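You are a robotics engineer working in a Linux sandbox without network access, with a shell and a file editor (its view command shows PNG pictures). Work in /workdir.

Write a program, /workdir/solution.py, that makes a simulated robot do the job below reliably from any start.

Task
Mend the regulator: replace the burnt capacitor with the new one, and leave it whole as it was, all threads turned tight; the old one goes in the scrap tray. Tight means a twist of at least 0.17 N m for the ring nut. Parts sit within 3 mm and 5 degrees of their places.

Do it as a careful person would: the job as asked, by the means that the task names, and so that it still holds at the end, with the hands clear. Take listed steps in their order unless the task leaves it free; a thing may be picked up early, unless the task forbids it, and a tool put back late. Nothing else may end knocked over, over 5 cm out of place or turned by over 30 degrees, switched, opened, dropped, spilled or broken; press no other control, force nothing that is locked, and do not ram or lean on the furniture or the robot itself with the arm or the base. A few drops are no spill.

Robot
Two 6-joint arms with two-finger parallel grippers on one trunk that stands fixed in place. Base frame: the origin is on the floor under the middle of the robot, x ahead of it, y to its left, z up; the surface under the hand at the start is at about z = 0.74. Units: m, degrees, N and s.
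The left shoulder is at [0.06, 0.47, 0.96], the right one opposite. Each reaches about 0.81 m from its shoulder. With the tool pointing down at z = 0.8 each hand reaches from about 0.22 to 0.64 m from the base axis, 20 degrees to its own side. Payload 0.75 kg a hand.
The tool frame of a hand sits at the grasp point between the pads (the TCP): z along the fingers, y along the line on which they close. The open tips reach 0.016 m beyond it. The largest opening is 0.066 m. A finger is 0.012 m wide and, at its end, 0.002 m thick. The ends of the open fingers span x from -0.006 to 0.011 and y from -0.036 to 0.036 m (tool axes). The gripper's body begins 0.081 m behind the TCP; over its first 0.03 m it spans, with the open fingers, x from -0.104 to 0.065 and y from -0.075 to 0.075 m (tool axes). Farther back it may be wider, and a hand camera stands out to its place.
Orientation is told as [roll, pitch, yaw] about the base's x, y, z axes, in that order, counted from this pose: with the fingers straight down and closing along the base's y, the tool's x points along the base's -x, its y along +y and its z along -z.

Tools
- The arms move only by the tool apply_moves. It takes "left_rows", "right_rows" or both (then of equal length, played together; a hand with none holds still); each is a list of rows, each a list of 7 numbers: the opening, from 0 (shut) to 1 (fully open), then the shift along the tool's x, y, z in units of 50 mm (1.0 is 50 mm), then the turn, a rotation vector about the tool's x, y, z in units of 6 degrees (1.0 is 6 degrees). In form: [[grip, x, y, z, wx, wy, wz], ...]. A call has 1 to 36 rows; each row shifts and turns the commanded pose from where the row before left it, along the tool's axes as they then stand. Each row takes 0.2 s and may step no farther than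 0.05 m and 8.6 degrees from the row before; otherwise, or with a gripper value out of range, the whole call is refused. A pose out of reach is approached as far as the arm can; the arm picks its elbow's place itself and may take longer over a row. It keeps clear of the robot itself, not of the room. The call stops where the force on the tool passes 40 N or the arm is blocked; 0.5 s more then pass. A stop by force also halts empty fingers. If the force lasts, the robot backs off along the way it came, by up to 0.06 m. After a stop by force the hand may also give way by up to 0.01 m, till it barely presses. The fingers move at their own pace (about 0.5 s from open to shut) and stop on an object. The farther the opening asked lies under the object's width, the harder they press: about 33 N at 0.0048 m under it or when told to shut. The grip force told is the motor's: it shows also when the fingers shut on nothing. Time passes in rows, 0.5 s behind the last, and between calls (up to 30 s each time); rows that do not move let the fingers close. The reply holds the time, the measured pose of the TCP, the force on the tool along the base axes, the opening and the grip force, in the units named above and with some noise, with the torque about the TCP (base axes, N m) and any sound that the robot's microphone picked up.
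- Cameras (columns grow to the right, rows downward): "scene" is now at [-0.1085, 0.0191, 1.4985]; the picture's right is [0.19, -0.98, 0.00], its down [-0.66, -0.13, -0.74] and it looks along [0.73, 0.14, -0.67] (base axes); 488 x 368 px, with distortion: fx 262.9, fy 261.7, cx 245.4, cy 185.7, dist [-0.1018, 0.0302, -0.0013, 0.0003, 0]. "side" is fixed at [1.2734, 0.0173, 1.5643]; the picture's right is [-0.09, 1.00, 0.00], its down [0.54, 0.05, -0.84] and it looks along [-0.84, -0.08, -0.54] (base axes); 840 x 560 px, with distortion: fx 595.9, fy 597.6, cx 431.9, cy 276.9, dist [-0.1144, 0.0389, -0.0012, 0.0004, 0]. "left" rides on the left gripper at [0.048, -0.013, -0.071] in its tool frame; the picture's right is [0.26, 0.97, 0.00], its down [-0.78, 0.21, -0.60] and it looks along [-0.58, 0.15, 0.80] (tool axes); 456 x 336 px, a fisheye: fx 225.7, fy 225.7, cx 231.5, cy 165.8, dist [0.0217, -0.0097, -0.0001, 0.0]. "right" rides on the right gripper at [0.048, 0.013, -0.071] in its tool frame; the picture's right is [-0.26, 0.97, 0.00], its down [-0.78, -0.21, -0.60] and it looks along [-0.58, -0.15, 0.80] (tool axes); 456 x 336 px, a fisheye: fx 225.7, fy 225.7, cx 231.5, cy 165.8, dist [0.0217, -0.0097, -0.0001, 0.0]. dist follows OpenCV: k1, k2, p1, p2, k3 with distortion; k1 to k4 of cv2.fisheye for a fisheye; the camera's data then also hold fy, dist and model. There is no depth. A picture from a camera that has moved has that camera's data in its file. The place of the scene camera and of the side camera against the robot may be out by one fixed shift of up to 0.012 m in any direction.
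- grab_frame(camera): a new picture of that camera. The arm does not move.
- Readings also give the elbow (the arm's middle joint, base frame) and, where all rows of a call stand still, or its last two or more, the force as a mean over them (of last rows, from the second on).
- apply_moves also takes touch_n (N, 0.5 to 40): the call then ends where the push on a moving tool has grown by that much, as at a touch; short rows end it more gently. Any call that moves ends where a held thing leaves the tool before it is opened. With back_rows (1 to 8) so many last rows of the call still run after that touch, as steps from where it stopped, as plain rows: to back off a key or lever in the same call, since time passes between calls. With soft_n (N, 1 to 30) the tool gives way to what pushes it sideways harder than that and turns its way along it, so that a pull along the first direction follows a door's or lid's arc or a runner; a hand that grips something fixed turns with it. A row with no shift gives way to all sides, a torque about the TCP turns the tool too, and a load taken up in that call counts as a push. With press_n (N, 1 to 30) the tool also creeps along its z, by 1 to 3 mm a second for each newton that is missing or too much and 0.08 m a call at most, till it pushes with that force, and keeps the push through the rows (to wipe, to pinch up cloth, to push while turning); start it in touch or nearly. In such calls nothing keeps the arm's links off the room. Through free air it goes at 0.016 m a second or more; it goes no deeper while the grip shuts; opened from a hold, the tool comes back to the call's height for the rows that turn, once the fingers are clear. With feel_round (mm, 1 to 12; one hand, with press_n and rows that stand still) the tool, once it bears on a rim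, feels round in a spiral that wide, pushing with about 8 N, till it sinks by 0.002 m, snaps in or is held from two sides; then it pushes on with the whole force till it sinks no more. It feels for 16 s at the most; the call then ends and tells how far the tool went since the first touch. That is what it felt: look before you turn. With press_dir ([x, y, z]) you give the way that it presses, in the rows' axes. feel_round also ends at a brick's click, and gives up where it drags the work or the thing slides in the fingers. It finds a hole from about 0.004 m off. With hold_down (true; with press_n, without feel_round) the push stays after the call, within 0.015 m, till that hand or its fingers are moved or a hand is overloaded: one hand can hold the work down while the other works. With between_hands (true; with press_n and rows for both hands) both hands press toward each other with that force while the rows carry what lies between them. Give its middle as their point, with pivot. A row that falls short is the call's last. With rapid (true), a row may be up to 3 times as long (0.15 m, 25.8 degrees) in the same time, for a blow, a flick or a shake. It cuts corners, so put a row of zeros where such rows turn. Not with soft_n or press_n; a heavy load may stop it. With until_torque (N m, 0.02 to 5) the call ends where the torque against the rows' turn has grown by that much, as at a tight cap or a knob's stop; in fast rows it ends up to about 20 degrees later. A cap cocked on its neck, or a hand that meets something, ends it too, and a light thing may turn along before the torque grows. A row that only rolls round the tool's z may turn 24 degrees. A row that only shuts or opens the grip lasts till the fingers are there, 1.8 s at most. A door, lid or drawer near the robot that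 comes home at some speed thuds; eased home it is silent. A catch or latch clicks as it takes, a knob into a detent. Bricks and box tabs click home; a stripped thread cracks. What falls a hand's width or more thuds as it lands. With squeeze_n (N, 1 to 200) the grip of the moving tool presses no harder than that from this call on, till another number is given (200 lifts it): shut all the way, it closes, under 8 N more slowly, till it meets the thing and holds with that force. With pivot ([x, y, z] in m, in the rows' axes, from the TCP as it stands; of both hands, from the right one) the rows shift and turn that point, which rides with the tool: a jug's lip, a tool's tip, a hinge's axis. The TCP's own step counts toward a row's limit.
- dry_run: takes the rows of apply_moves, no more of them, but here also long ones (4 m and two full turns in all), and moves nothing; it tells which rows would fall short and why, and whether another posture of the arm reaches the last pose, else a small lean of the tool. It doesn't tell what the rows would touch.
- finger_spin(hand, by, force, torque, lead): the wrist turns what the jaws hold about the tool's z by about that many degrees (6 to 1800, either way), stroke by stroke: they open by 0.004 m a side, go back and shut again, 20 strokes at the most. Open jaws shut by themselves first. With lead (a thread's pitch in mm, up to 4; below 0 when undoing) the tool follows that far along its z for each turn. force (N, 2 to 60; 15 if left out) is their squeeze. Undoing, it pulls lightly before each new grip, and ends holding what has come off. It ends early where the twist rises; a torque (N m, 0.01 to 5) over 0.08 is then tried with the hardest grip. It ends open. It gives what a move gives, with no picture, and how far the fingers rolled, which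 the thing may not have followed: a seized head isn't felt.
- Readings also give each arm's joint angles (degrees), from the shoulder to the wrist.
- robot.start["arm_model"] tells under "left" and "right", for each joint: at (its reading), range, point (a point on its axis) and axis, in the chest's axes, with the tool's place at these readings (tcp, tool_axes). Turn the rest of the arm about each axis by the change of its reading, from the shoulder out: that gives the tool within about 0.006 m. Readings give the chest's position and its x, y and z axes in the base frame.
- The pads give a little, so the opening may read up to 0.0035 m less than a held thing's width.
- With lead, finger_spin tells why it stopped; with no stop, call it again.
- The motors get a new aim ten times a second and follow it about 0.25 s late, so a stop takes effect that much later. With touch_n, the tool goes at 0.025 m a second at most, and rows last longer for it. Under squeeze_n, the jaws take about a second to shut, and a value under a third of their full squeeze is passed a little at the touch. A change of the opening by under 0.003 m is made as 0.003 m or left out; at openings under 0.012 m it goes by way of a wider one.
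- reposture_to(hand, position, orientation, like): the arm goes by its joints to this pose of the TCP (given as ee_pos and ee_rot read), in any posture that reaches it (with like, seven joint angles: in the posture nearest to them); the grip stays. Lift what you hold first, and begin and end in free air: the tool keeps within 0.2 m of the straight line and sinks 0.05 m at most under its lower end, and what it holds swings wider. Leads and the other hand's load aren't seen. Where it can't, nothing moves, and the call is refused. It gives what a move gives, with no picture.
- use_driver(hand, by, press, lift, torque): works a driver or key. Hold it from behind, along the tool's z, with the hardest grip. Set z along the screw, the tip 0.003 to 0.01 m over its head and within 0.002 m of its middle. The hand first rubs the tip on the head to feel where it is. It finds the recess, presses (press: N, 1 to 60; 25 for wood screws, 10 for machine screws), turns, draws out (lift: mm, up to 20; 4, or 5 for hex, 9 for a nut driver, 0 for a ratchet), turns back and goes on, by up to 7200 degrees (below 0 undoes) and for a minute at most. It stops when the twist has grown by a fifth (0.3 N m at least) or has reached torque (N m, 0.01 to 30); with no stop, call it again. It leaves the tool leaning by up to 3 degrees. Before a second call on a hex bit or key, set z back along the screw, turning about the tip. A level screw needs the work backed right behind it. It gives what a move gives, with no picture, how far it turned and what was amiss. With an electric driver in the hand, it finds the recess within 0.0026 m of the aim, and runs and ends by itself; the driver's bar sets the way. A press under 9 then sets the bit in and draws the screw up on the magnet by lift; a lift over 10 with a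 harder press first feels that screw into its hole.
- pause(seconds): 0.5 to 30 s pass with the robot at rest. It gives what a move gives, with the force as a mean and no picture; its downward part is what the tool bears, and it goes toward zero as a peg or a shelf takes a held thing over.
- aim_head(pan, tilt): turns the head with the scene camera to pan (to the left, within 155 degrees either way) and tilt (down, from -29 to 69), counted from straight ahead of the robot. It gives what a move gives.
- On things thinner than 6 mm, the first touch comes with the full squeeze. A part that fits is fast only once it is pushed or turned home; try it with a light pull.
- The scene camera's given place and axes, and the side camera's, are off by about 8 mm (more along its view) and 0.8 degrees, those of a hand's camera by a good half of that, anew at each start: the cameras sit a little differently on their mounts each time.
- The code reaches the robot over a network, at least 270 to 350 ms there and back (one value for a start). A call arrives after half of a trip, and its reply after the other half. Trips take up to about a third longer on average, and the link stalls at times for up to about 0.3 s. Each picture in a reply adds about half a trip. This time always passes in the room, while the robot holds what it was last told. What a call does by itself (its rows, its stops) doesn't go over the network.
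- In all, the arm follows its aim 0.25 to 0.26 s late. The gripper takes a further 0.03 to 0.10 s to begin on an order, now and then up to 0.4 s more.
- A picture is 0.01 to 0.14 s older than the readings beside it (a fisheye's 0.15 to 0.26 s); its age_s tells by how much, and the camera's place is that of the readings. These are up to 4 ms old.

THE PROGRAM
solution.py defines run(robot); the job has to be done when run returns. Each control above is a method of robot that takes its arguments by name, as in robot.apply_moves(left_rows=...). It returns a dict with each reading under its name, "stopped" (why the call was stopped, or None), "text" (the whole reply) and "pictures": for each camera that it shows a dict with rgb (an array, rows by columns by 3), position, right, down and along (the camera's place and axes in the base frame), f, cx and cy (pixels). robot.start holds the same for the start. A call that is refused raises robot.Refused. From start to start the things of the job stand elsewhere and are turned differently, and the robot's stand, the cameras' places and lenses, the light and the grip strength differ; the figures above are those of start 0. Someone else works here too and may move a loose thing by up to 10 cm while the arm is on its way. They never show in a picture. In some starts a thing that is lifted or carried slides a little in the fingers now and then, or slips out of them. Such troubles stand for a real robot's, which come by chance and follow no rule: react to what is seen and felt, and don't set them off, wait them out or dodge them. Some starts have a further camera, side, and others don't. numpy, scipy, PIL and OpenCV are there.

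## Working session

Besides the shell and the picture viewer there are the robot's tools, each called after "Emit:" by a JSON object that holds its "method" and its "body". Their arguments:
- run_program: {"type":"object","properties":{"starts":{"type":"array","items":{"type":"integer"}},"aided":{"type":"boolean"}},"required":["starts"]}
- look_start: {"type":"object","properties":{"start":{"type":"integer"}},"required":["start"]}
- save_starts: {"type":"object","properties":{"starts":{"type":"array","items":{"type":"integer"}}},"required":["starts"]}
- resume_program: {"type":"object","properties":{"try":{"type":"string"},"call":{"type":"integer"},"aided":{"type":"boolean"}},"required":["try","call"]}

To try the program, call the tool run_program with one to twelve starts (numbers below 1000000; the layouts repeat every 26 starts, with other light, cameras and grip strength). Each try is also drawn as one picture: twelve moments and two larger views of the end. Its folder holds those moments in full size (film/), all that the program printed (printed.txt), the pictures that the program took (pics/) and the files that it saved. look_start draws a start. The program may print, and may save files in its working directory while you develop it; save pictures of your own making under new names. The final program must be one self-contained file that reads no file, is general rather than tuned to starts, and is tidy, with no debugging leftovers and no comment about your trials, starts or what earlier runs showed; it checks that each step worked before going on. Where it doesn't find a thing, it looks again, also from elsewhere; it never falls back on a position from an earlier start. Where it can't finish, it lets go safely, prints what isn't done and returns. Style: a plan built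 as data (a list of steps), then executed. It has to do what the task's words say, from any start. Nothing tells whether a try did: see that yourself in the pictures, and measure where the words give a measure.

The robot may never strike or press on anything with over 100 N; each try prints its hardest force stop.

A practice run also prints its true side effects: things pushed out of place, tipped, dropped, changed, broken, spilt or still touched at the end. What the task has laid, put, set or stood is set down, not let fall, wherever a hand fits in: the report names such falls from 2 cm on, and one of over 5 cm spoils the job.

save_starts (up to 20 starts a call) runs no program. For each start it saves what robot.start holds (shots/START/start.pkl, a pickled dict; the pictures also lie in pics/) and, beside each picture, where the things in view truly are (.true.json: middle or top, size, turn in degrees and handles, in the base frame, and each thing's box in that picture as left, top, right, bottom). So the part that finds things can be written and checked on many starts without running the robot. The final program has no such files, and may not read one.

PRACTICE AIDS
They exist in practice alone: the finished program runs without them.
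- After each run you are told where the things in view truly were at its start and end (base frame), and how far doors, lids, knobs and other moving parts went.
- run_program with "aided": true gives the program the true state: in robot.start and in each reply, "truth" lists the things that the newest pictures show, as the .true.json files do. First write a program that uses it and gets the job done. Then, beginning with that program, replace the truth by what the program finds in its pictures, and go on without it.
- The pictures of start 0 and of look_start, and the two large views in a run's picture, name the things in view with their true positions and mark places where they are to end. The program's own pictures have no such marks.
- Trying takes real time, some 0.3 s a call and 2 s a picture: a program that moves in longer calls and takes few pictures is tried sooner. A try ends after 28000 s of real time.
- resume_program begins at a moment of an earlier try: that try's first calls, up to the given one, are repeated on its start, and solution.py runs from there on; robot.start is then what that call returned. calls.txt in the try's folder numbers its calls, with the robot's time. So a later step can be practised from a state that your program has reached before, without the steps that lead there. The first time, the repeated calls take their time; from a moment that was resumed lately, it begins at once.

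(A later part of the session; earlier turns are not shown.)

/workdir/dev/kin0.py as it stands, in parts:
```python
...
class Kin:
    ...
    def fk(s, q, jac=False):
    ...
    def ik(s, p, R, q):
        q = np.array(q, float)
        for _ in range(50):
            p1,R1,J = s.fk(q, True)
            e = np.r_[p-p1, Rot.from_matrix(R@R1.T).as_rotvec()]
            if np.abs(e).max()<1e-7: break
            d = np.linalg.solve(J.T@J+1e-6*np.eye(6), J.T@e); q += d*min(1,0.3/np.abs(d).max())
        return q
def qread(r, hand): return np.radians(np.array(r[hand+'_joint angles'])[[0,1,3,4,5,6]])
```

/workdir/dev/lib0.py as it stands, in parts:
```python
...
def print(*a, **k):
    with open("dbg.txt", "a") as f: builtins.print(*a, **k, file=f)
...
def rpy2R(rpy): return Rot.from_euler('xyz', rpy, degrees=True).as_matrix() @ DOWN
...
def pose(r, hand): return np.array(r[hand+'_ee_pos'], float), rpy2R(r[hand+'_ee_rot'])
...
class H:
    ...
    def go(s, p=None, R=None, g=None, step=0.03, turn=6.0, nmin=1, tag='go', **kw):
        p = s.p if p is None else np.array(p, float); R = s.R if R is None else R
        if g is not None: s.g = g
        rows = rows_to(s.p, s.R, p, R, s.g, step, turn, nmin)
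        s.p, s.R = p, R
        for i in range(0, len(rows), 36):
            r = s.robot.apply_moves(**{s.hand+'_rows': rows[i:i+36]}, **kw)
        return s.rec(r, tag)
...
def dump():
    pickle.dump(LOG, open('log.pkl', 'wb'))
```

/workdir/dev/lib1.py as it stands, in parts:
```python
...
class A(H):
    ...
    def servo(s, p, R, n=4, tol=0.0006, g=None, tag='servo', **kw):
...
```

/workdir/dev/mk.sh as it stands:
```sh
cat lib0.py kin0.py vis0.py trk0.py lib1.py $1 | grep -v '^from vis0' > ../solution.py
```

View /workdir/runs/007_start0/film.png

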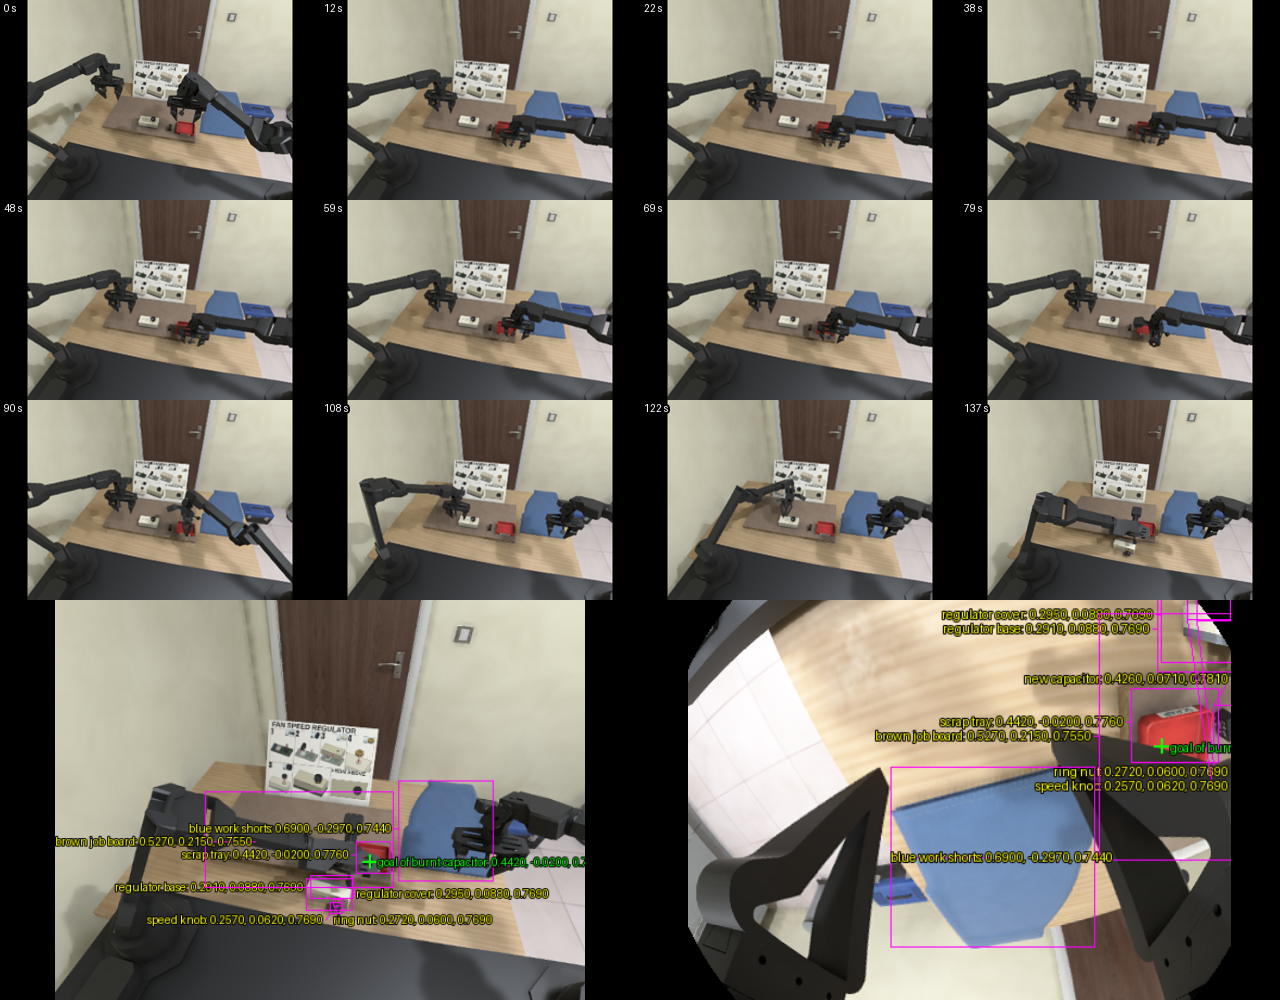

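```bash
cd /workdir/dev; python3 -c "import matplotlib; print(matplotlib.__version__)"; cat > t5.py <<'EOF'
from kin0 import *; from lib0 import *; import sys
from builtins import print
np.set_printoptions(suppress=True, linewidth=200, precision=2, floatmode='fixed', sign=' ')
def tau(K,q,r,h):
    p,R,J = K.fk(q,True); w = p - R[:,2]*0.2
    Jw = J[:3,:3] + np.cross(J[3:,:3].T, w-p).T
    return np.r_[Jw.T@r[h+'_wrist_force'], J[3:,3:].T@r[h+'_ft_torque']]
W=300
img=np.full((4*W,6*W,3),255,np.uint8)
for si,s in enumerate((0,4,9,10)):
    st = pickle.load(open(f'../shots/{s}/start.pkl','rb')); K = Kin(st,'right')
    L = [l for l in pickle.load(open(f'../runs/007_start{s}/log.pkl','rb')) if l[0]=='id']
    QM=[];QC=[];TA=[]
    for tag,h,pc,Rc,r in L:
        q=qread(r,h); QM.append(K.ik(*pose(r,h),q)); QC.append(K.ik(pc,Rc,q)); TA.append(tau(K,q,r,h))
    QM,QC,TA=np.degrees(QM),np.degrees(QC),np.array(TA)
    dm=np.diff(QM,axis=0); cm=(QC-QM)[1:]; ta=TA[1:]
    for j in range(6):
        up=dm[:,j]>0.15; dn=dm[:,j]<-0.15
        b=np.polyfit(cm[:,j],ta[:,j],1)
        print(s,j,'edge+ %.2f±%.2f edge- %.2f±%.2f | tau+ %.2f±%.2f tau- %.2f±%.2f | kp %.0f res %.3f deg'%(cm[up,j].mean(),cm[up,j].std(),cm[dn,j].mean(),cm[dn,j].std(),ta[up,j].mean(),ta[up,j].std(),ta[dn,j].mean(),ta[dn,j].std(),-b[0]*57.3,np.std(np.polyval(b,cm[:,j])-ta[:,j])/abs(b[0])), up.sum(), dn.sum())
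        pre=(QC[1:]-QM[:-1])[:,j]
        o=np.array([j*W+W//2,si*W+W//2]); sc=45 if j in(1,2) else 130
        cv2.line(img,(j*W,o[1]),(j*W+W-8,o[1]),(200,200,200)); cv2.line(img,(o[0],si*W),(o[0],si*W+W-8),(200,200,200))
        for a,c in zip(pre,dm[:,j]): cv2.circle(img,(int(o[0]+a*sc),int(o[1]-c*sc)),2,(200,0,0),-1)
cv2.imwrite('../v/a.png',img)
EOF
python3 t5.py
```

```text
0 0 edge+ 0.00±0.07 edge- -0.10±0.10 | tau+ -0.25±0.19 tau- -0.01±0.16 | kp 47 res 0.240 deg 5 5
0 1 edge+ 0.66±0.21 edge- -1.07±0.04 | tau+ -1.83±0.29 tau- 3.35±0.05 | kp 161 res 0.198 deg 6 3
0 2 edge+ 0.11±0.29 edge- -0.33±0.24 | tau+ -1.05±0.26 tau- 1.25±0.35 | kp 105 res 0.442 deg 10 11
0 3 edge+ -0.04±0.12 edge- -0.22±0.15 | tau+ -0.10±0.03 tau- 0.09±0.03 | kp 9 res 0.489 deg 6 6
0 4 edge+ -0.03±0.24 edge- -0.09±0.31 | tau+ -0.15±0.21 tau- 0.23±0.12 | kp 23 res 0.525 deg 8 9
0 5 edge+ 0.00±0.28 edge- 0.02±0.20 | tau+ -0.01±0.05 tau- 0.02±0.03 | kp -3 res 0.976 deg 8 4
4 0 edge+ -0.01±0.00 edge- -0.02±0.17 | tau+ 0.37±0.00 tau- -0.02±0.05 | kp 31 res 0.514 deg 1 3
4 1 edge+ 0.37±0.10 edge- -1.18±0.13 | tau+ -1.81±0.33 tau- 3.29±0.41 | kp 176 res 0.141 deg 6 3
4 2 edge+ 0.71±0.18 edge- 0.04±0.18 | tau+ -0.62±0.80 tau- 1.35±0.90 | kp 118 res 0.431 deg 7 12
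4 3 edge+ 0.05±0.10 edge- -0.11±0.16 | tau+ -0.07±0.05 tau- 0.11±0.05 | kp 12 res 0.423 deg 5 7
4 4 edge+ -0.21±0.16 edge- -0.36±0.25 | tau+ -0.27±0.17 tau- 0.22±0.26 | kp 21 res 0.733 deg 10 10
4 5 edge+ -0.01±0.19 edge- 0.02±0.13 | tau+ 0.01±0.03 tau- 0.02±0.06 | kp -3 res 1.124 deg 5 7
9 0 edge+ 0.09±0.00 edge- -0.01±0.01 | tau+ 0.02±0.00 tau- 0.21±0.12 | kp 55 res 0.235 deg 1 4
9 1 edge+ 0.51±0.07 edge- -1.21±0.14 | tau+ -1.58±0.21 tau- 3.34±0.14 | kp 175 res 0.133 deg 4 5
9 2 edge+ 0.36±0.17 edge- -0.13±0.24 | tau+ -0.97±0.53 tau- 1.18±0.39 | kp 104 res 0.420 deg 8 11
9 3 edge+ 0.06±0.08 edge- 0.02±0.10 | tau+ -0.13±0.02 tau- 0.11±0.01 | kp 10 res 0.627 deg 4 6
9 4 edge+ -0.17±0.18 edge- -0.18±0.25 | tau+ -0.28±0.18 tau- 0.28±0.18 | kp 26 res 0.600 deg 10 12
9 5 edge+ -0.01±0.16 edge- -0.08±0.14 | tau+ 0.00±0.05 tau- -0.01±0.06 | kp 0 res 26.307 deg 4 7
10 0 edge+ 0.05±0.04 edge- -0.06±0.03 | tau+ -0.03±0.12 tau- 0.29±0.15 | kp 59 res 0.203 deg 3 5
10 1 edge+ 0.46±0.15 edge- -1.09±0.20 | tau+ -1.97±0.33 tau- 3.63±0.50 | kp 184 res 0.135 deg 4 2
10 2 edge+ 0.45±0.22 edge- -0.30±0.22 | tau+ -1.08±0.70 tau- 1.77±0.34 | kp 142 res 0.310 deg 7 7
10 3 edge+ 0.16±0.07 edge- 0.12±0.11 | tau+ -0.07±0.07 tau- 0.09±0.02 | kp 15 res 0.300 deg 4 5
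10 4 edge+ -0.11±0.15 edge- -0.16±0.27 | tau+ -0.15±0.19 tau- 0.20±0.12 | kp 13 res 1.005 deg 10 8
10 5 edge+ 0.10±0.23 edge- -0.12±0.09 | tau+ 0.02±0.02 tau- 0.02±0.05 | kp 1 res 2.134 deg 3 5Traceback (most recent call last):
  File "<string>", line 1, in <module>
    import matplotlib; print(matplotlib.__version__)
    ^^^^^^^^^^^^^^^^^
ModuleNotFoundError: No module named 'matplotlib'
```

View /workdir/v/a.png

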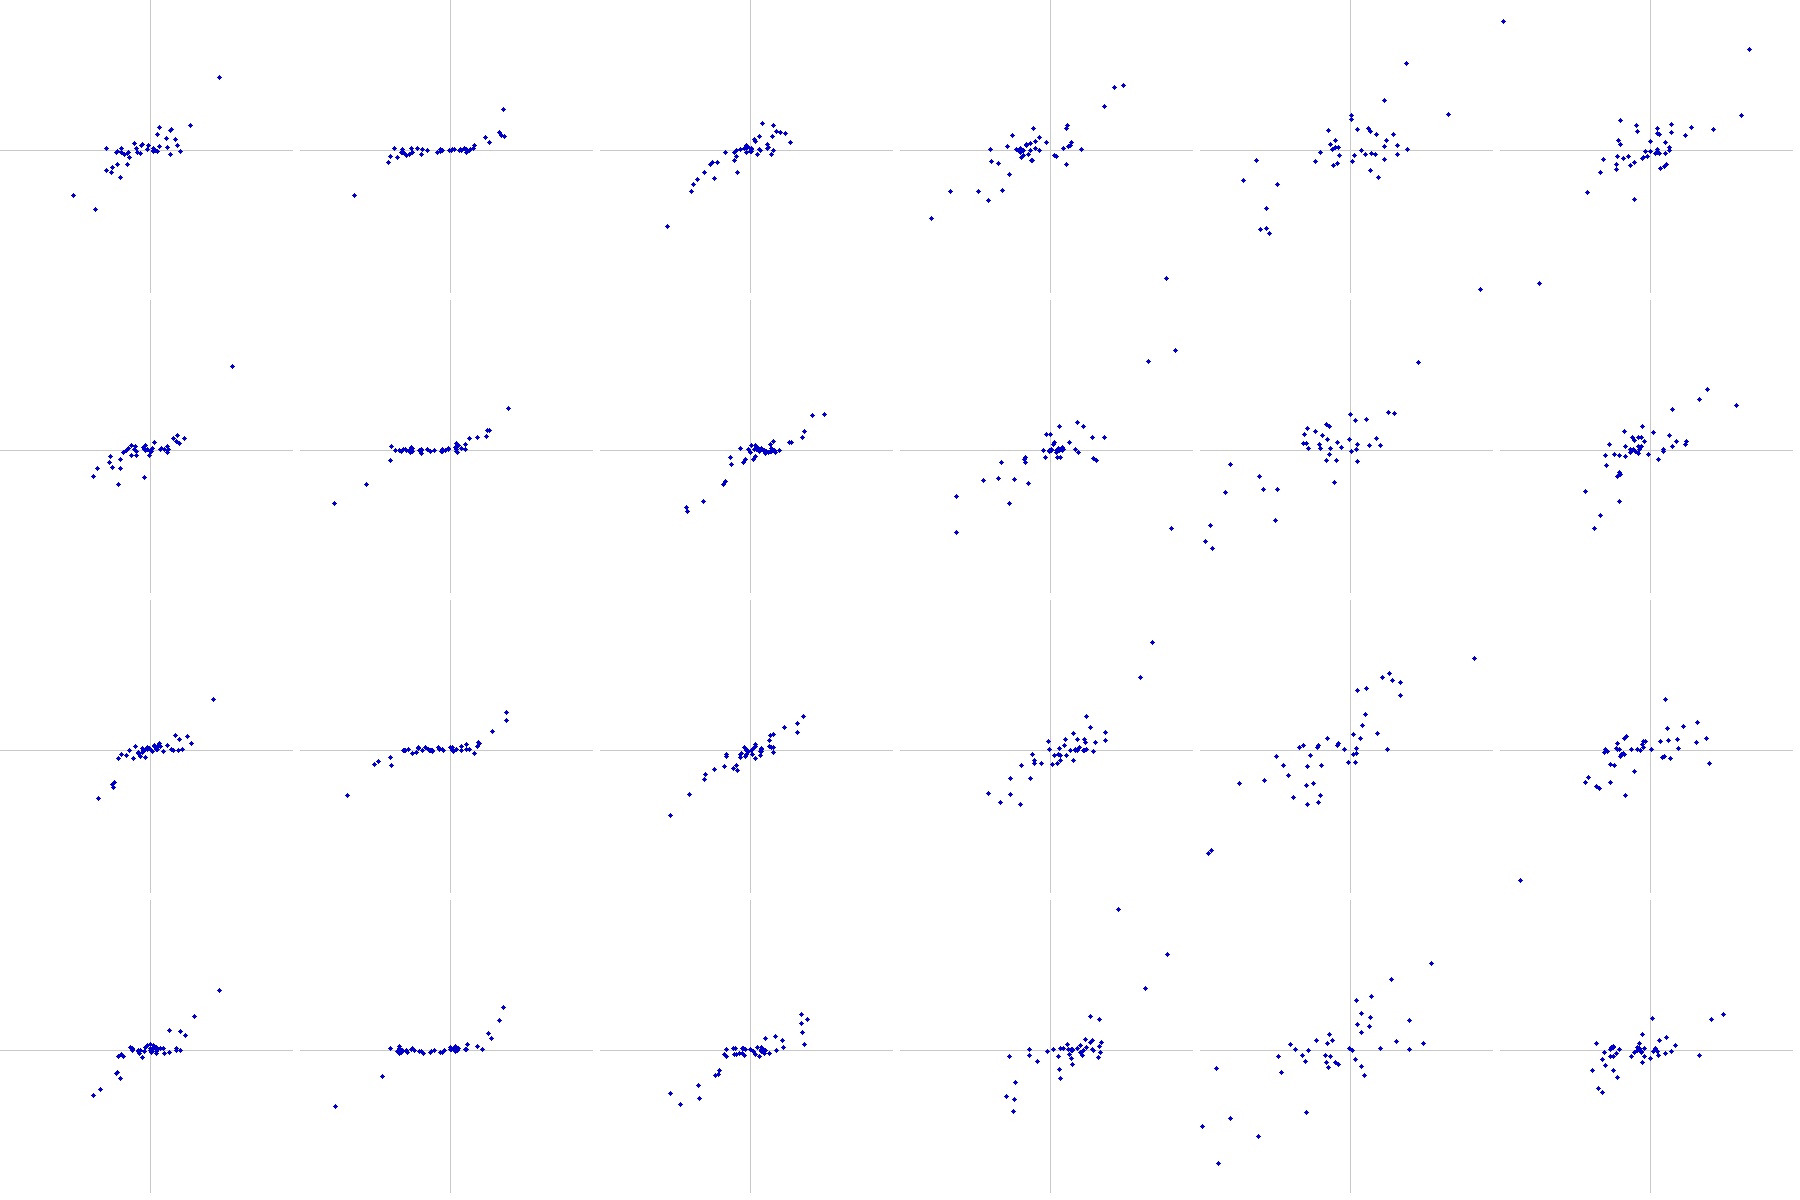

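```bash
cd /workdir/dev; cat > t6.py <<'EOF'
exec(open('t5.py').read().split('W=300')[0])
s=0
st = pickle.load(open(f'../shots/{s}/start.pkl','rb')); K = Kin(st,'right')
L = [l for l in pickle.load(open(f'../runs/007_start{s}/log.pkl','rb')) if l[0]=='id']
qp=None
for tag,h,pc,Rc,r in L[:32]:
    q=qread(r,h); qm=K.ik(*pose(r,h),q); qc=K.ik(pc,Rc,q); t=tau(K,q,r,h)
    if qp is not None: print('dc',np.degrees(qc-qp[0]),'dm',np.degrees(qm-qp[1]),'res',np.degrees(qm-t/[43,200,200,10,37,10]-qc)[1:5], 'dpc',(pc-qp[2])*1000)
    qp=qc,qm,pc
EOF
python3 t6.py
```

```text
dc [ 0.15  0.60  0.30  0.02  0.35 -0.22] dm [-0.01  0.29  0.10  0.01 -0.03 -0.02] res [-0.49  0.45  0.28 -0.60] dpc [-3.55 -3.33 -6.31]
dc [-0.03 -0.41  0.22  0.02 -0.12 -0.07] dm [ 0.04  0.04 -0.03 -0.06  0.07  0.07] res [-0.38  0.04  0.14  0.27] dpc [ 0.28  0.02  2.45]
dc [-0.01 -0.11  0.15  0.08 -0.30 -0.06] dm [-0.04  0.01  0.02  0.09  0.02 -0.38] res [-0.24  0.01 -0.04  0.15] dpc [ 0.09  0.42  0.25]
dc [-0.03 -0.32  0.02  0.04  0.55 -0.10] dm [ 0.16 -0.01  0.31 -0.08  0.01  0.20] res [-0.32  0.40 -0.01  0.11] dpc [-0.50 -1.09  2.59]
dc [ 0.52  1.10  0.62 -0.26 -1.13  0.09] dm [ 0.56  0.33  0.54 -0.19 -0.61  0.17] res [-0.25  0.41 -0.55 -0.39] dpc [ -4.58  -0.72 -11.92]
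dc [-0.03 -2.19 -0.85 -0.02 -0.56  0.00] dm [ 0.04 -0.29 -0.33 -0.08 -0.60  0.19] res [ 0.11  0.12  0.66  0.03] dpc [  6.92  11.09  22.14]
dc [-0.05 -0.23  0.20  0.20  0.20 -0.06] dm [-0.06 -0.14 -0.23  0.03  0.15 -0.07] res [ 0.03 -0.29  0.57  0.40] dpc [-0.79 -1.08  1.03]
dc [-0.02  0.01  0.07 -0.08  0.18  0.04] dm [ 0.05 -0.17  0.06 -0.04 -0.04  0.07] res [ 0.04  0.05  0.53 -0.06] dpc [-0.17 -1.14 -0.38]
dc [-0.08  0.17  0.04 -0.19 -0.21  0.06] dm [-0.02 -0.06  0.06  0.06 -0.09 -0.15] res [ 0.18 -0.06 -0.47 -0.06] dpc [ 1.12 -0.55 -1.59]
dc [-0.09  0.28  0.24 -0.30  0.16  0.18] dm [ 0.01 -0.00  0.23 -0.39 -0.08  0.12] res [-0.05  0.33 -0.45 -0.38] dpc [ 0.03 -3.19 -3.41]
dc [-0.24  1.37  0.16  0.51 -0.15 -0.43] dm [-0.35  0.16  0.01  0.34  0.12 -0.33] res [-0.26  0.09  0.40  0.01] dpc [ -1.67  -3.81 -12.18]
dc [-0.01 -0.16  0.00  0.02 -0.07  0.00] dm [-0.01  0.09  0.03  0.01  0.24 -0.12] res [-0.12 -0.35  0.73  0.73] dpc [ 0.37  0.54  1.33]
dc [ 0.02 -0.19 -0.12  0.04  0.15  0.09] dm [ 0.01 -0.02  0.03  0.16 -0.04  0.12] res [-0.27 -0.04  0.72  0.26] dpc [ 0.17  0.81  2.16]
dc [ 0.06 -0.17 -0.38  0.53 -1.38  0.00] dm [-0.11  0.00 -0.05  0.48 -0.99 -0.07] res [ 0.03  0.25  0.51 -0.11] dpc [ 2.17  7.60  3.18]
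dc [-0.16  0.23 -0.34  0.12  0.19  0.13] dm [-0.21  0.04 -0.27  0.19 -0.02 -0.11] res [-0.09  0.25  0.84 -0.27] dpc [ 1.33  0.21 -0.42]
dc [ 0.05  0.08 -0.17 -0.18  0.38  0.03] dm [ 0.01 -0.05 -0.28 -0.02 -0.03  0.11] res [-0.14  0.07 -0.07  0.13] dpc [-0.13 -0.43  0.09]
dc [ 0.00 -0.07  0.12 -0.04  0.17 -0.00] dm [-0.00  0.01 -0.05  0.00  0.03 -0.00] res [-0.21  0.38 -0.24 -0.42] dpc [-0.48 -1.00  0.10]
dc [ 0.01 -0.28  0.07  0.07  0.00 -0.08] dm [-0.01  0.01  0.01  0.04  0.12 -0.03] res [-0.02 -0.01 -0.30  0.31] dpc [-0.15  0.40  2.05]
dc [ 0.26 -0.67 -0.56  0.07 -0.07 -0.02] dm [ 0.19  0.02 -0.63  0.05  0.17 -0.14] res [ 0.01 -0.29  0.05  0.48] dpc [ 0.71  5.86  8.32]
dc [-0.07  0.44 -0.15 -0.00  0.11 -0.06] dm [ 0.12  0.01 -0.15 -0.04 -0.00  0.14] res [-0.00 -0.22 -0.49  0.39] dpc [ 0.22 -0.76 -3.06]
dc [-0.27  0.04 -1.15 -0.60  1.09  0.03] dm [-0.16 -0.00 -0.92 -0.32  0.99  0.00] res [-0.20 -0.11 -0.06  0.33] dpc [ 5.12  0.48  4.85]
dc [ 0.00  0.16  0.08 -0.01  0.08  0.06] dm [-0.03 -0.02 -0.01  0.00  0.03 -0.13] res [-0.32  0.01 -0.02  0.27] dpc [-0.57 -1.00 -1.76]
dc [ 0.22 -0.99 -0.97 -0.44 -0.23  0.53] dm [ 0.03 -0.12 -0.76 -0.53  0.27  0.78] res [-0.13  0.30  0.22 -0.18] dpc [  4.10   7.91  13.27]
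dc [-0.14  0.22 -0.66  0.05  0.29 -0.04] dm [-0.02 -0.09 -0.67  0.03 -0.05 -0.06] res [-0.14  0.00  0.27  0.51] dpc [ 2.18  1.48  1.23]
dc [ 0.00  0.27  0.41  0.19  0.04 -0.04] dm [-0.03 -0.05 -0.06 -0.04 -0.03 -0.01] res [-0.14  0.33 -0.28 -0.30] dpc [-2.15 -2.38 -4.36]
dc [-0.02  0.01  0.31  0.02  0.06 -0.21] dm [ 0.03 -0.03  0.60  0.01 -0.21  0.04] res [-0.29  0.51 -0.26 -0.55] dpc [-0.99 -1.83 -1.62]
dc [-0.15 -1.93  0.90  0.68  0.33  0.06] dm [-0.11 -1.01  0.41  0.49  0.27 -0.07] res [ 0.16  0.07  0.62  0.02] dpc [-1.78 -1.57 12.33]
dc [-0.09  2.21  0.51 -0.27 -0.22  0.02] dm [-0.02  0.39  0.39 -0.00  0.38 -0.09] res [-0.24  0.06  0.22  0.06] dpc [ -2.46  -7.01 -21.37]
dc [ 0.04 -0.28  0.61  0.18 -0.70  0.01] dm [-0.02 -0.02  0.16  0.06 -0.23 -0.05] res [ 0.02 -0.40 -0.09  0.12] dpc [-1.02 -0.03 -0.38]
dc [-0.05  0.34  0.06  0.01 -0.03  0.09] dm [-0.03  0.27  0.37 -0.00 -0.64 -0.03] res [ 0.10 -0.04 -0.56 -0.50] dpc [-0.25 -1.13 -3.19]
dc [-0.26  0.66 -0.68 -0.05 -0.75  0.56] dm [-0.46  0.90 -0.49  0.17 -0.08  0.26] res [ 0.33 -0.43  0.53  0.17] dpc [ 4.65  3.15 -2.44]
```

```bash
cd /workdir/dev; cat > e6.py <<'EOF'
def run(robot):
    R = A(robot, 'right'); D = rpy2R([0,0,0])
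    try:
        R.servo([0.31,-0.25,0.95], D, n=1); R.servo([0.31,-0.06,0.90], D, n=1)
        rz = lambda a: Rot.from_euler('z',a,degrees=True).as_matrix()
        for i in range(6): R.go(tag='zero')
        for i in range(10): R.go(R=R.R@rz(0.5), tag='roll')
        for i in range(10): R.go(R.p-[0,0,0.001], tag='dn1')
        for i in range(10): R.go(R.p-[0,0,0.005], tag='dn5')
        for i in range(10): R.go(R.p-[0,0,0.001], R.R@rz(0.05), tag='dn1r')
        for i in range(10): R.go(R.p-[0,0,0.001], R.R@rz(0.5), nmin=3, tag='dn1r3')
    finally:
        dump()
EOF
sh mk.sh e6.py
cat > t6.py <<'EOF'
exec(open('t5.py').read().split('W=300')[0])
import glob
s=0
st = pickle.load(open(f'../shots/{s}/start.pkl','rb')); K = Kin(st,'right')
L = [l for l in pickle.load(open(sorted(glob.glob('../runs/*'))[-1]+'/log.pkl','rb'))]
qp=None
for tag,h,pc,Rc,r in L:
    q=qread(r,h); qm=K.ik(*pose(r,h),q); qc=K.ik(pc,Rc,q); t=tau(K,q,r,h)
    if qp is not None: print(f'{tag:6}','c-m',np.degrees(qc-qm),'tau',t[1:5], 'dp',(pose(r,h)[0]-qp[2])*1000)
    qp=qc,qm,pose(r,h)[0]
EOF
```

```text
(no output)
```

Emit:
{"method": "run_program", "body": {"starts": [0], "aided": true}}

```text
start 0: the program ran to its end; ended at 67 s after 58 calls; force stops 0; side effects: none; picture: runs/008_start0/film.png
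truly, at the start (base frame, m): regulator cover middle [0.442, 0.215, 0.79], turned -90.0 degrees; new capacitor middle [0.427, 0.075, 0.781], turned -90.0 degrees; ring nut middle [0.442, 0.185, 0.81], turned -90.0 degrees; speed knob middle [0.442, 0.185, 0.825], turned -90.0 degrees; scrap tray top [0.442, -0.02, 0.768], turned -90.0 degrees; scrap tray middle [0.442, -0.02, 0.776], turned -90.0 degrees; regulator base middle [0.442, 0.215, 0.795], turned -90.0 degrees; brown job board middle [0.527, 0.215, 0.755], turned -90.0 degrees
truly, at the end (base frame, m): regulator cover middle [0.442, 0.215, 0.79], turned -90.0 degrees; new capacitor middle [0.427, 0.075, 0.781], turned -90.0 degrees; ring nut middle [0.442, 0.185, 0.81], turned -90.0 degrees; speed knob middle [0.442, 0.185, 0.825], turned -90.0 degrees; scrap tray top [0.442, -0.02, 0.768], turned -90.0 degrees; scrap tray middle [0.442, -0.02, 0.776], turned -90.0 degrees; regulator base middle [0.442, 0.215, 0.795], turned -90.0 degrees; brown job board middle [0.527, 0.215, 0.755], turned -90.0 degrees
```

```bash
cd /workdir/dev; python3 t6.py
```

```text
servo  c-m [ 0.13  0.75 -0.96 -0.19  0.75  0.17] tau [-0.99  1.47  0.12 -0.27] dp [  0.90 188.00 -51.00]
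zero   c-m [ 0.12  0.59 -0.60 -0.19  0.54  0.06] tau [-0.56  1.84  0.11 -0.33] dp [ 0.40  0.90  0.50]
zero   c-m [ 0.12  0.57 -0.55 -0.19  0.52  0.06] tau [-1.20  1.48  0.09 -0.33] dp [ 0.10  0.10  0.00]
zero   c-m [ 0.12  0.57 -0.55 -0.19  0.52  0.06] tau [-1.15  1.20  0.08 -0.30] dp [ 0.00  0.00  0.00]
zero   c-m [ 0.13  0.56 -0.49 -0.23  0.34  0.08] tau [-1.76  1.36  0.06 -0.35] dp [-0.20 -0.30  0.20]
zero   c-m [ 0.14  0.54 -0.44 -0.23  0.30  0.09] tau [-1.47  1.35  0.02 -0.30] dp [ 0.10  0.10  0.10]
zero   c-m [ 0.14  0.51 -0.40 -0.23  0.28  0.09] tau [-1.00  1.46  0.02 -0.32] dp [ 0.10  0.10  0.00]
roll   c-m [ 0.15  0.50 -0.38 -0.23  0.28  0.60] tau [-1.42  0.70  0.02 -0.08] dp [ 0.10  0.00  0.00]
roll   c-m [ 0.11  0.35 -0.29 -0.14  0.38  0.24] tau [-0.70 -1.30  0.07  0.32] dp [ 0.30  0.60 -0.80]
roll   c-m [ 0.14  0.37 -0.10 -0.23 -0.11  0.29] tau [-1.03  1.83  0.05 -0.31] dp [-0.40 -0.60  1.10]
roll   c-m [ 0.12  0.31 -0.04 -0.20  0.25  0.36] tau [-0.71 -1.16  0.07  0.28] dp [ 0.70  1.30 -0.20]
roll   c-m [ 0.11  0.35 -0.12 -0.15  0.20  0.34] tau [-0.79  0.65  0.05 -0.33] dp [-0.20 -0.50 -0.10]
roll   c-m [ 0.15  0.34 -0.12 -0.24 -0.07  0.40] tau [-0.94  1.17  0.01 -0.31] dp [-0.50 -0.80 -0.10]
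roll   c-m [ 0.10  0.38 -0.38 -0.16  0.41  0.23] tau [ 0.05 -1.19  0.08  0.31] dp [ 0.10  0.40 -0.90]
roll   c-m [ 0.08  0.30 -0.27 -0.20 -0.21  0.23] tau [-0.39  1.49  0.01 -0.31] dp [-1.10 -1.30 -0.10]
roll   c-m [ 0.04  0.32 -0.28 -0.12 -0.18  0.16] tau [-0.35  0.36  0.07  0.15] dp [ 0.00  0.10  0.10]
roll   c-m [ 0.10  0.33 -0.30 -0.22  0.00  0.35] tau [-0.44 -0.92  0.05  0.31] dp [ 0.40  0.40  0.00]
dn1    c-m [ 0.08  0.38 -0.24 -0.17  0.03  0.31] tau [-0.48 -1.33  0.06  0.32] dp [ 0.20  0.40 -0.30]
dn1    c-m [ 0.08  0.45 -0.19 -0.17 -0.10  0.32] tau [-1.35 -0.24  0.08  0.16] dp [ 0.00 -0.10 -0.10]
dn1    c-m [ 0.07  0.46 -0.03 -0.12 -0.12  0.29] tau [-1.27 -1.34  0.03  0.34] dp [ 0.40  0.60 -0.20]
dn1    c-m [ 0.09  0.53  0.01 -0.17 -0.15  0.32] tau [-1.70 -0.13  0.05  0.18] dp [ 0.10  0.20 -0.20]
dn1    c-m [ 0.04  0.57  0.13 -0.13 -0.17  0.16] tau [-1.87 -0.93  0.06  0.33] dp [ 0.10  0.60 -0.10]
dn1    c-m [ 0.08  0.64  0.15 -0.22 -0.08  0.24] tau [-1.93 -1.39  0.04  0.31] dp [ 0.30  0.40 -0.30]
dn1    c-m [ 0.06  0.68  0.22 -0.17 -0.28  0.20] tau [-1.84 -1.26  0.05  0.33] dp [-0.20 -0.20 -0.30]
dn1    c-m [ 0.06  0.68  0.29 -0.17 -0.35  0.20] tau [-2.26 -1.22  0.02  0.39] dp [ 0.10  0.10 -0.70]
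dn1    c-m [ 0.06  0.79 -0.04 -0.17 -0.13  0.20] tau [-1.85 -1.38  0.05  0.33] dp [-0.40 -0.70 -1.70]
dn1    c-m [ 0.07  0.80  0.04 -0.17 -0.22  0.21] tau [-2.05 -1.17  0.05  0.32] dp [ 0.10  0.10 -0.50]
dn5    c-m [ 0.03  0.86 -0.12 -0.13  0.01  0.15] tau [-1.94 -1.32  0.07  0.28] dp [-0.10  0.20 -5.30]
dn5    c-m [ 0.08  0.82  0.02 -0.17 -0.22  0.23] tau [-1.91 -1.34  0.08  0.31] dp [ 0.20 -0.20 -4.60]
dn5    c-m [ 0.02  0.66  0.09 -0.18 -0.14  0.17] tau [-2.50 -1.68  0.06  0.34] dp [-0.10  0.70 -6.00]
dn5    c-m [ 0.02  0.72  0.09 -0.13 -0.06  0.15] tau [-1.98 -1.28  0.05  0.33] dp [ 0.30  0.30 -4.50]
dn5    c-m [ 0.05  0.45  0.53 -0.18 -0.36  0.21] tau [-2.07 -1.51  0.06  0.33] dp [ 0.60  0.80 -5.20]
dn5    c-m [ 0.03  0.39  0.67 -0.18 -0.44  0.29] tau [-2.13 -1.38  0.07  0.29] dp [ 0.10  0.50 -4.80]
dn5    c-m [ 0.01  0.41  0.66 -0.13 -0.32  0.16] tau [-2.16 -1.26  0.02  0.32] dp [ 0.30  0.40 -4.90]
dn5    c-m [ 0.03  0.46  0.69 -0.23 -0.44  0.22] tau [-2.56 -1.63  0.07  0.27] dp [-0.20  0.00 -4.50]
dn5    c-m [ 0.03  0.56  0.47 -0.13 -0.27  0.27] tau [-2.36 -1.64  0.05  0.31] dp [ 0.00 -0.50 -5.20]
dn5    c-m [ 0.05  0.48  0.70 -0.18 -0.56  0.32] tau [-2.31 -1.52  0.04  0.31] dp [ 0.20  0.20 -4.60]
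dn1r   c-m [ 0.04  0.46  0.60 -0.18 -0.45  0.36] tau [-1.56 -1.16  0.05  0.36] dp [-0.20 -0.10 -1.60]
dn1r   c-m [ 0.04  0.42  0.53 -0.18 -0.33  0.41] tau [-2.08 -1.47  0.06  0.35] dp [ 0.00 -0.10 -1.70]
dn1r   c-m [ 0.05  0.42  0.44 -0.18 -0.24  0.47] tau [-2.11 -1.54  0.01  0.33] dp [-0.10 -0.20 -1.40]
dn1r   c-m [ 0.04  0.45  0.26 -0.13 -0.18  0.49] tau [-1.49 -1.17  0.07  0.38] dp [-0.30 -0.70 -1.60]
dn1r   c-m [ 0.04  0.49  0.19 -0.14 -0.16  0.14] tau [-2.36 -0.88 -0.00  0.35] dp [-0.10 -0.20 -1.00]
dn1r   c-m [ 0.07  0.55  0.26 -0.24 -0.33  0.27] tau [-1.98 -0.98  0.05  0.30] dp [-0.10  0.00 -0.20]
dn1r   c-m [ 0.05  0.63  0.17 -0.19 -0.19  0.18] tau [-2.42 -1.77  0.07  0.33] dp [ 0.10  0.10 -0.70]
dn1r   c-m [ 0.03  0.46  0.24 -0.14 -0.18  0.18] tau [-2.03 -1.00  0.03  0.39] dp [ 0.00  0.10 -2.10]
dn1r   c-m [ 0.02  0.51  0.27 -0.19 -0.16  0.25] tau [-2.32 -1.16 -0.01  0.35] dp [ 0.00  0.40 -0.50]
dn1r   c-m [ 0.03  0.55  0.34 -0.19 -0.28  0.30] tau [-2.01 -1.63  0.03  0.34] dp [ 0.10  0.10 -0.30]
dn1r3  c-m [ 0.05  0.47  0.18 -0.19 -0.27  0.53] tau [-2.05  0.03 -0.00  0.27] dp [-0.40 -1.00 -2.40]
dn1r3  c-m [ 0.05  0.41  0.27 -0.15 -0.39  0.70] tau [-1.71  0.34  0.05 -0.01] dp [ 0.10 -0.10 -1.10]
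dn1r3  c-m [ 0.02  0.42  0.24 -0.11 -0.46  0.46] tau [-1.15  0.60  0.05  0.03] dp [-0.30 -0.30 -1.10]
dn1r3  c-m [ 0.04  0.47  0.03 -0.20 -0.14  0.32] tau [-0.89  0.48  0.06 -0.27] dp [-0.10  0.10 -1.50]
dn1r3  c-m [ 0.06  0.45  0.04 -0.16 -0.22  0.52] tau [-1.62  1.40  0.06 -0.32] dp [ 0.10 -0.40 -1.10]
dn1r3  c-m [ 0.06  0.53  0.00 -0.15 -0.05  0.31] tau [-1.39  0.94  0.07 -0.33] dp [ 0.30  0.50 -0.50]
dn1r3  c-m [ 0.04  0.56  0.09 -0.11 -0.26  0.48] tau [-1.24  0.74  0.06 -0.17] dp [-0.10 -0.10 -0.40]
dn1r3  c-m [ 0.04  0.62  0.13 -0.12 -0.37  0.08] tau [-1.66  0.60  0.02 -0.21] dp [ 0.00  0.00 -0.30]
dn1r3  c-m [ 0.05  0.62  0.20 -0.35 -0.20  0.31] tau [-1.82 -0.90 -0.00  0.16] dp [ 0.00  1.20 -0.70]
dn1r3  c-m [ 0.06  0.70  0.20 -0.35 -0.29  0.32] tau [-1.89 -0.61  0.07  0.19] dp [ 0.00 -0.10 -0.30]
```

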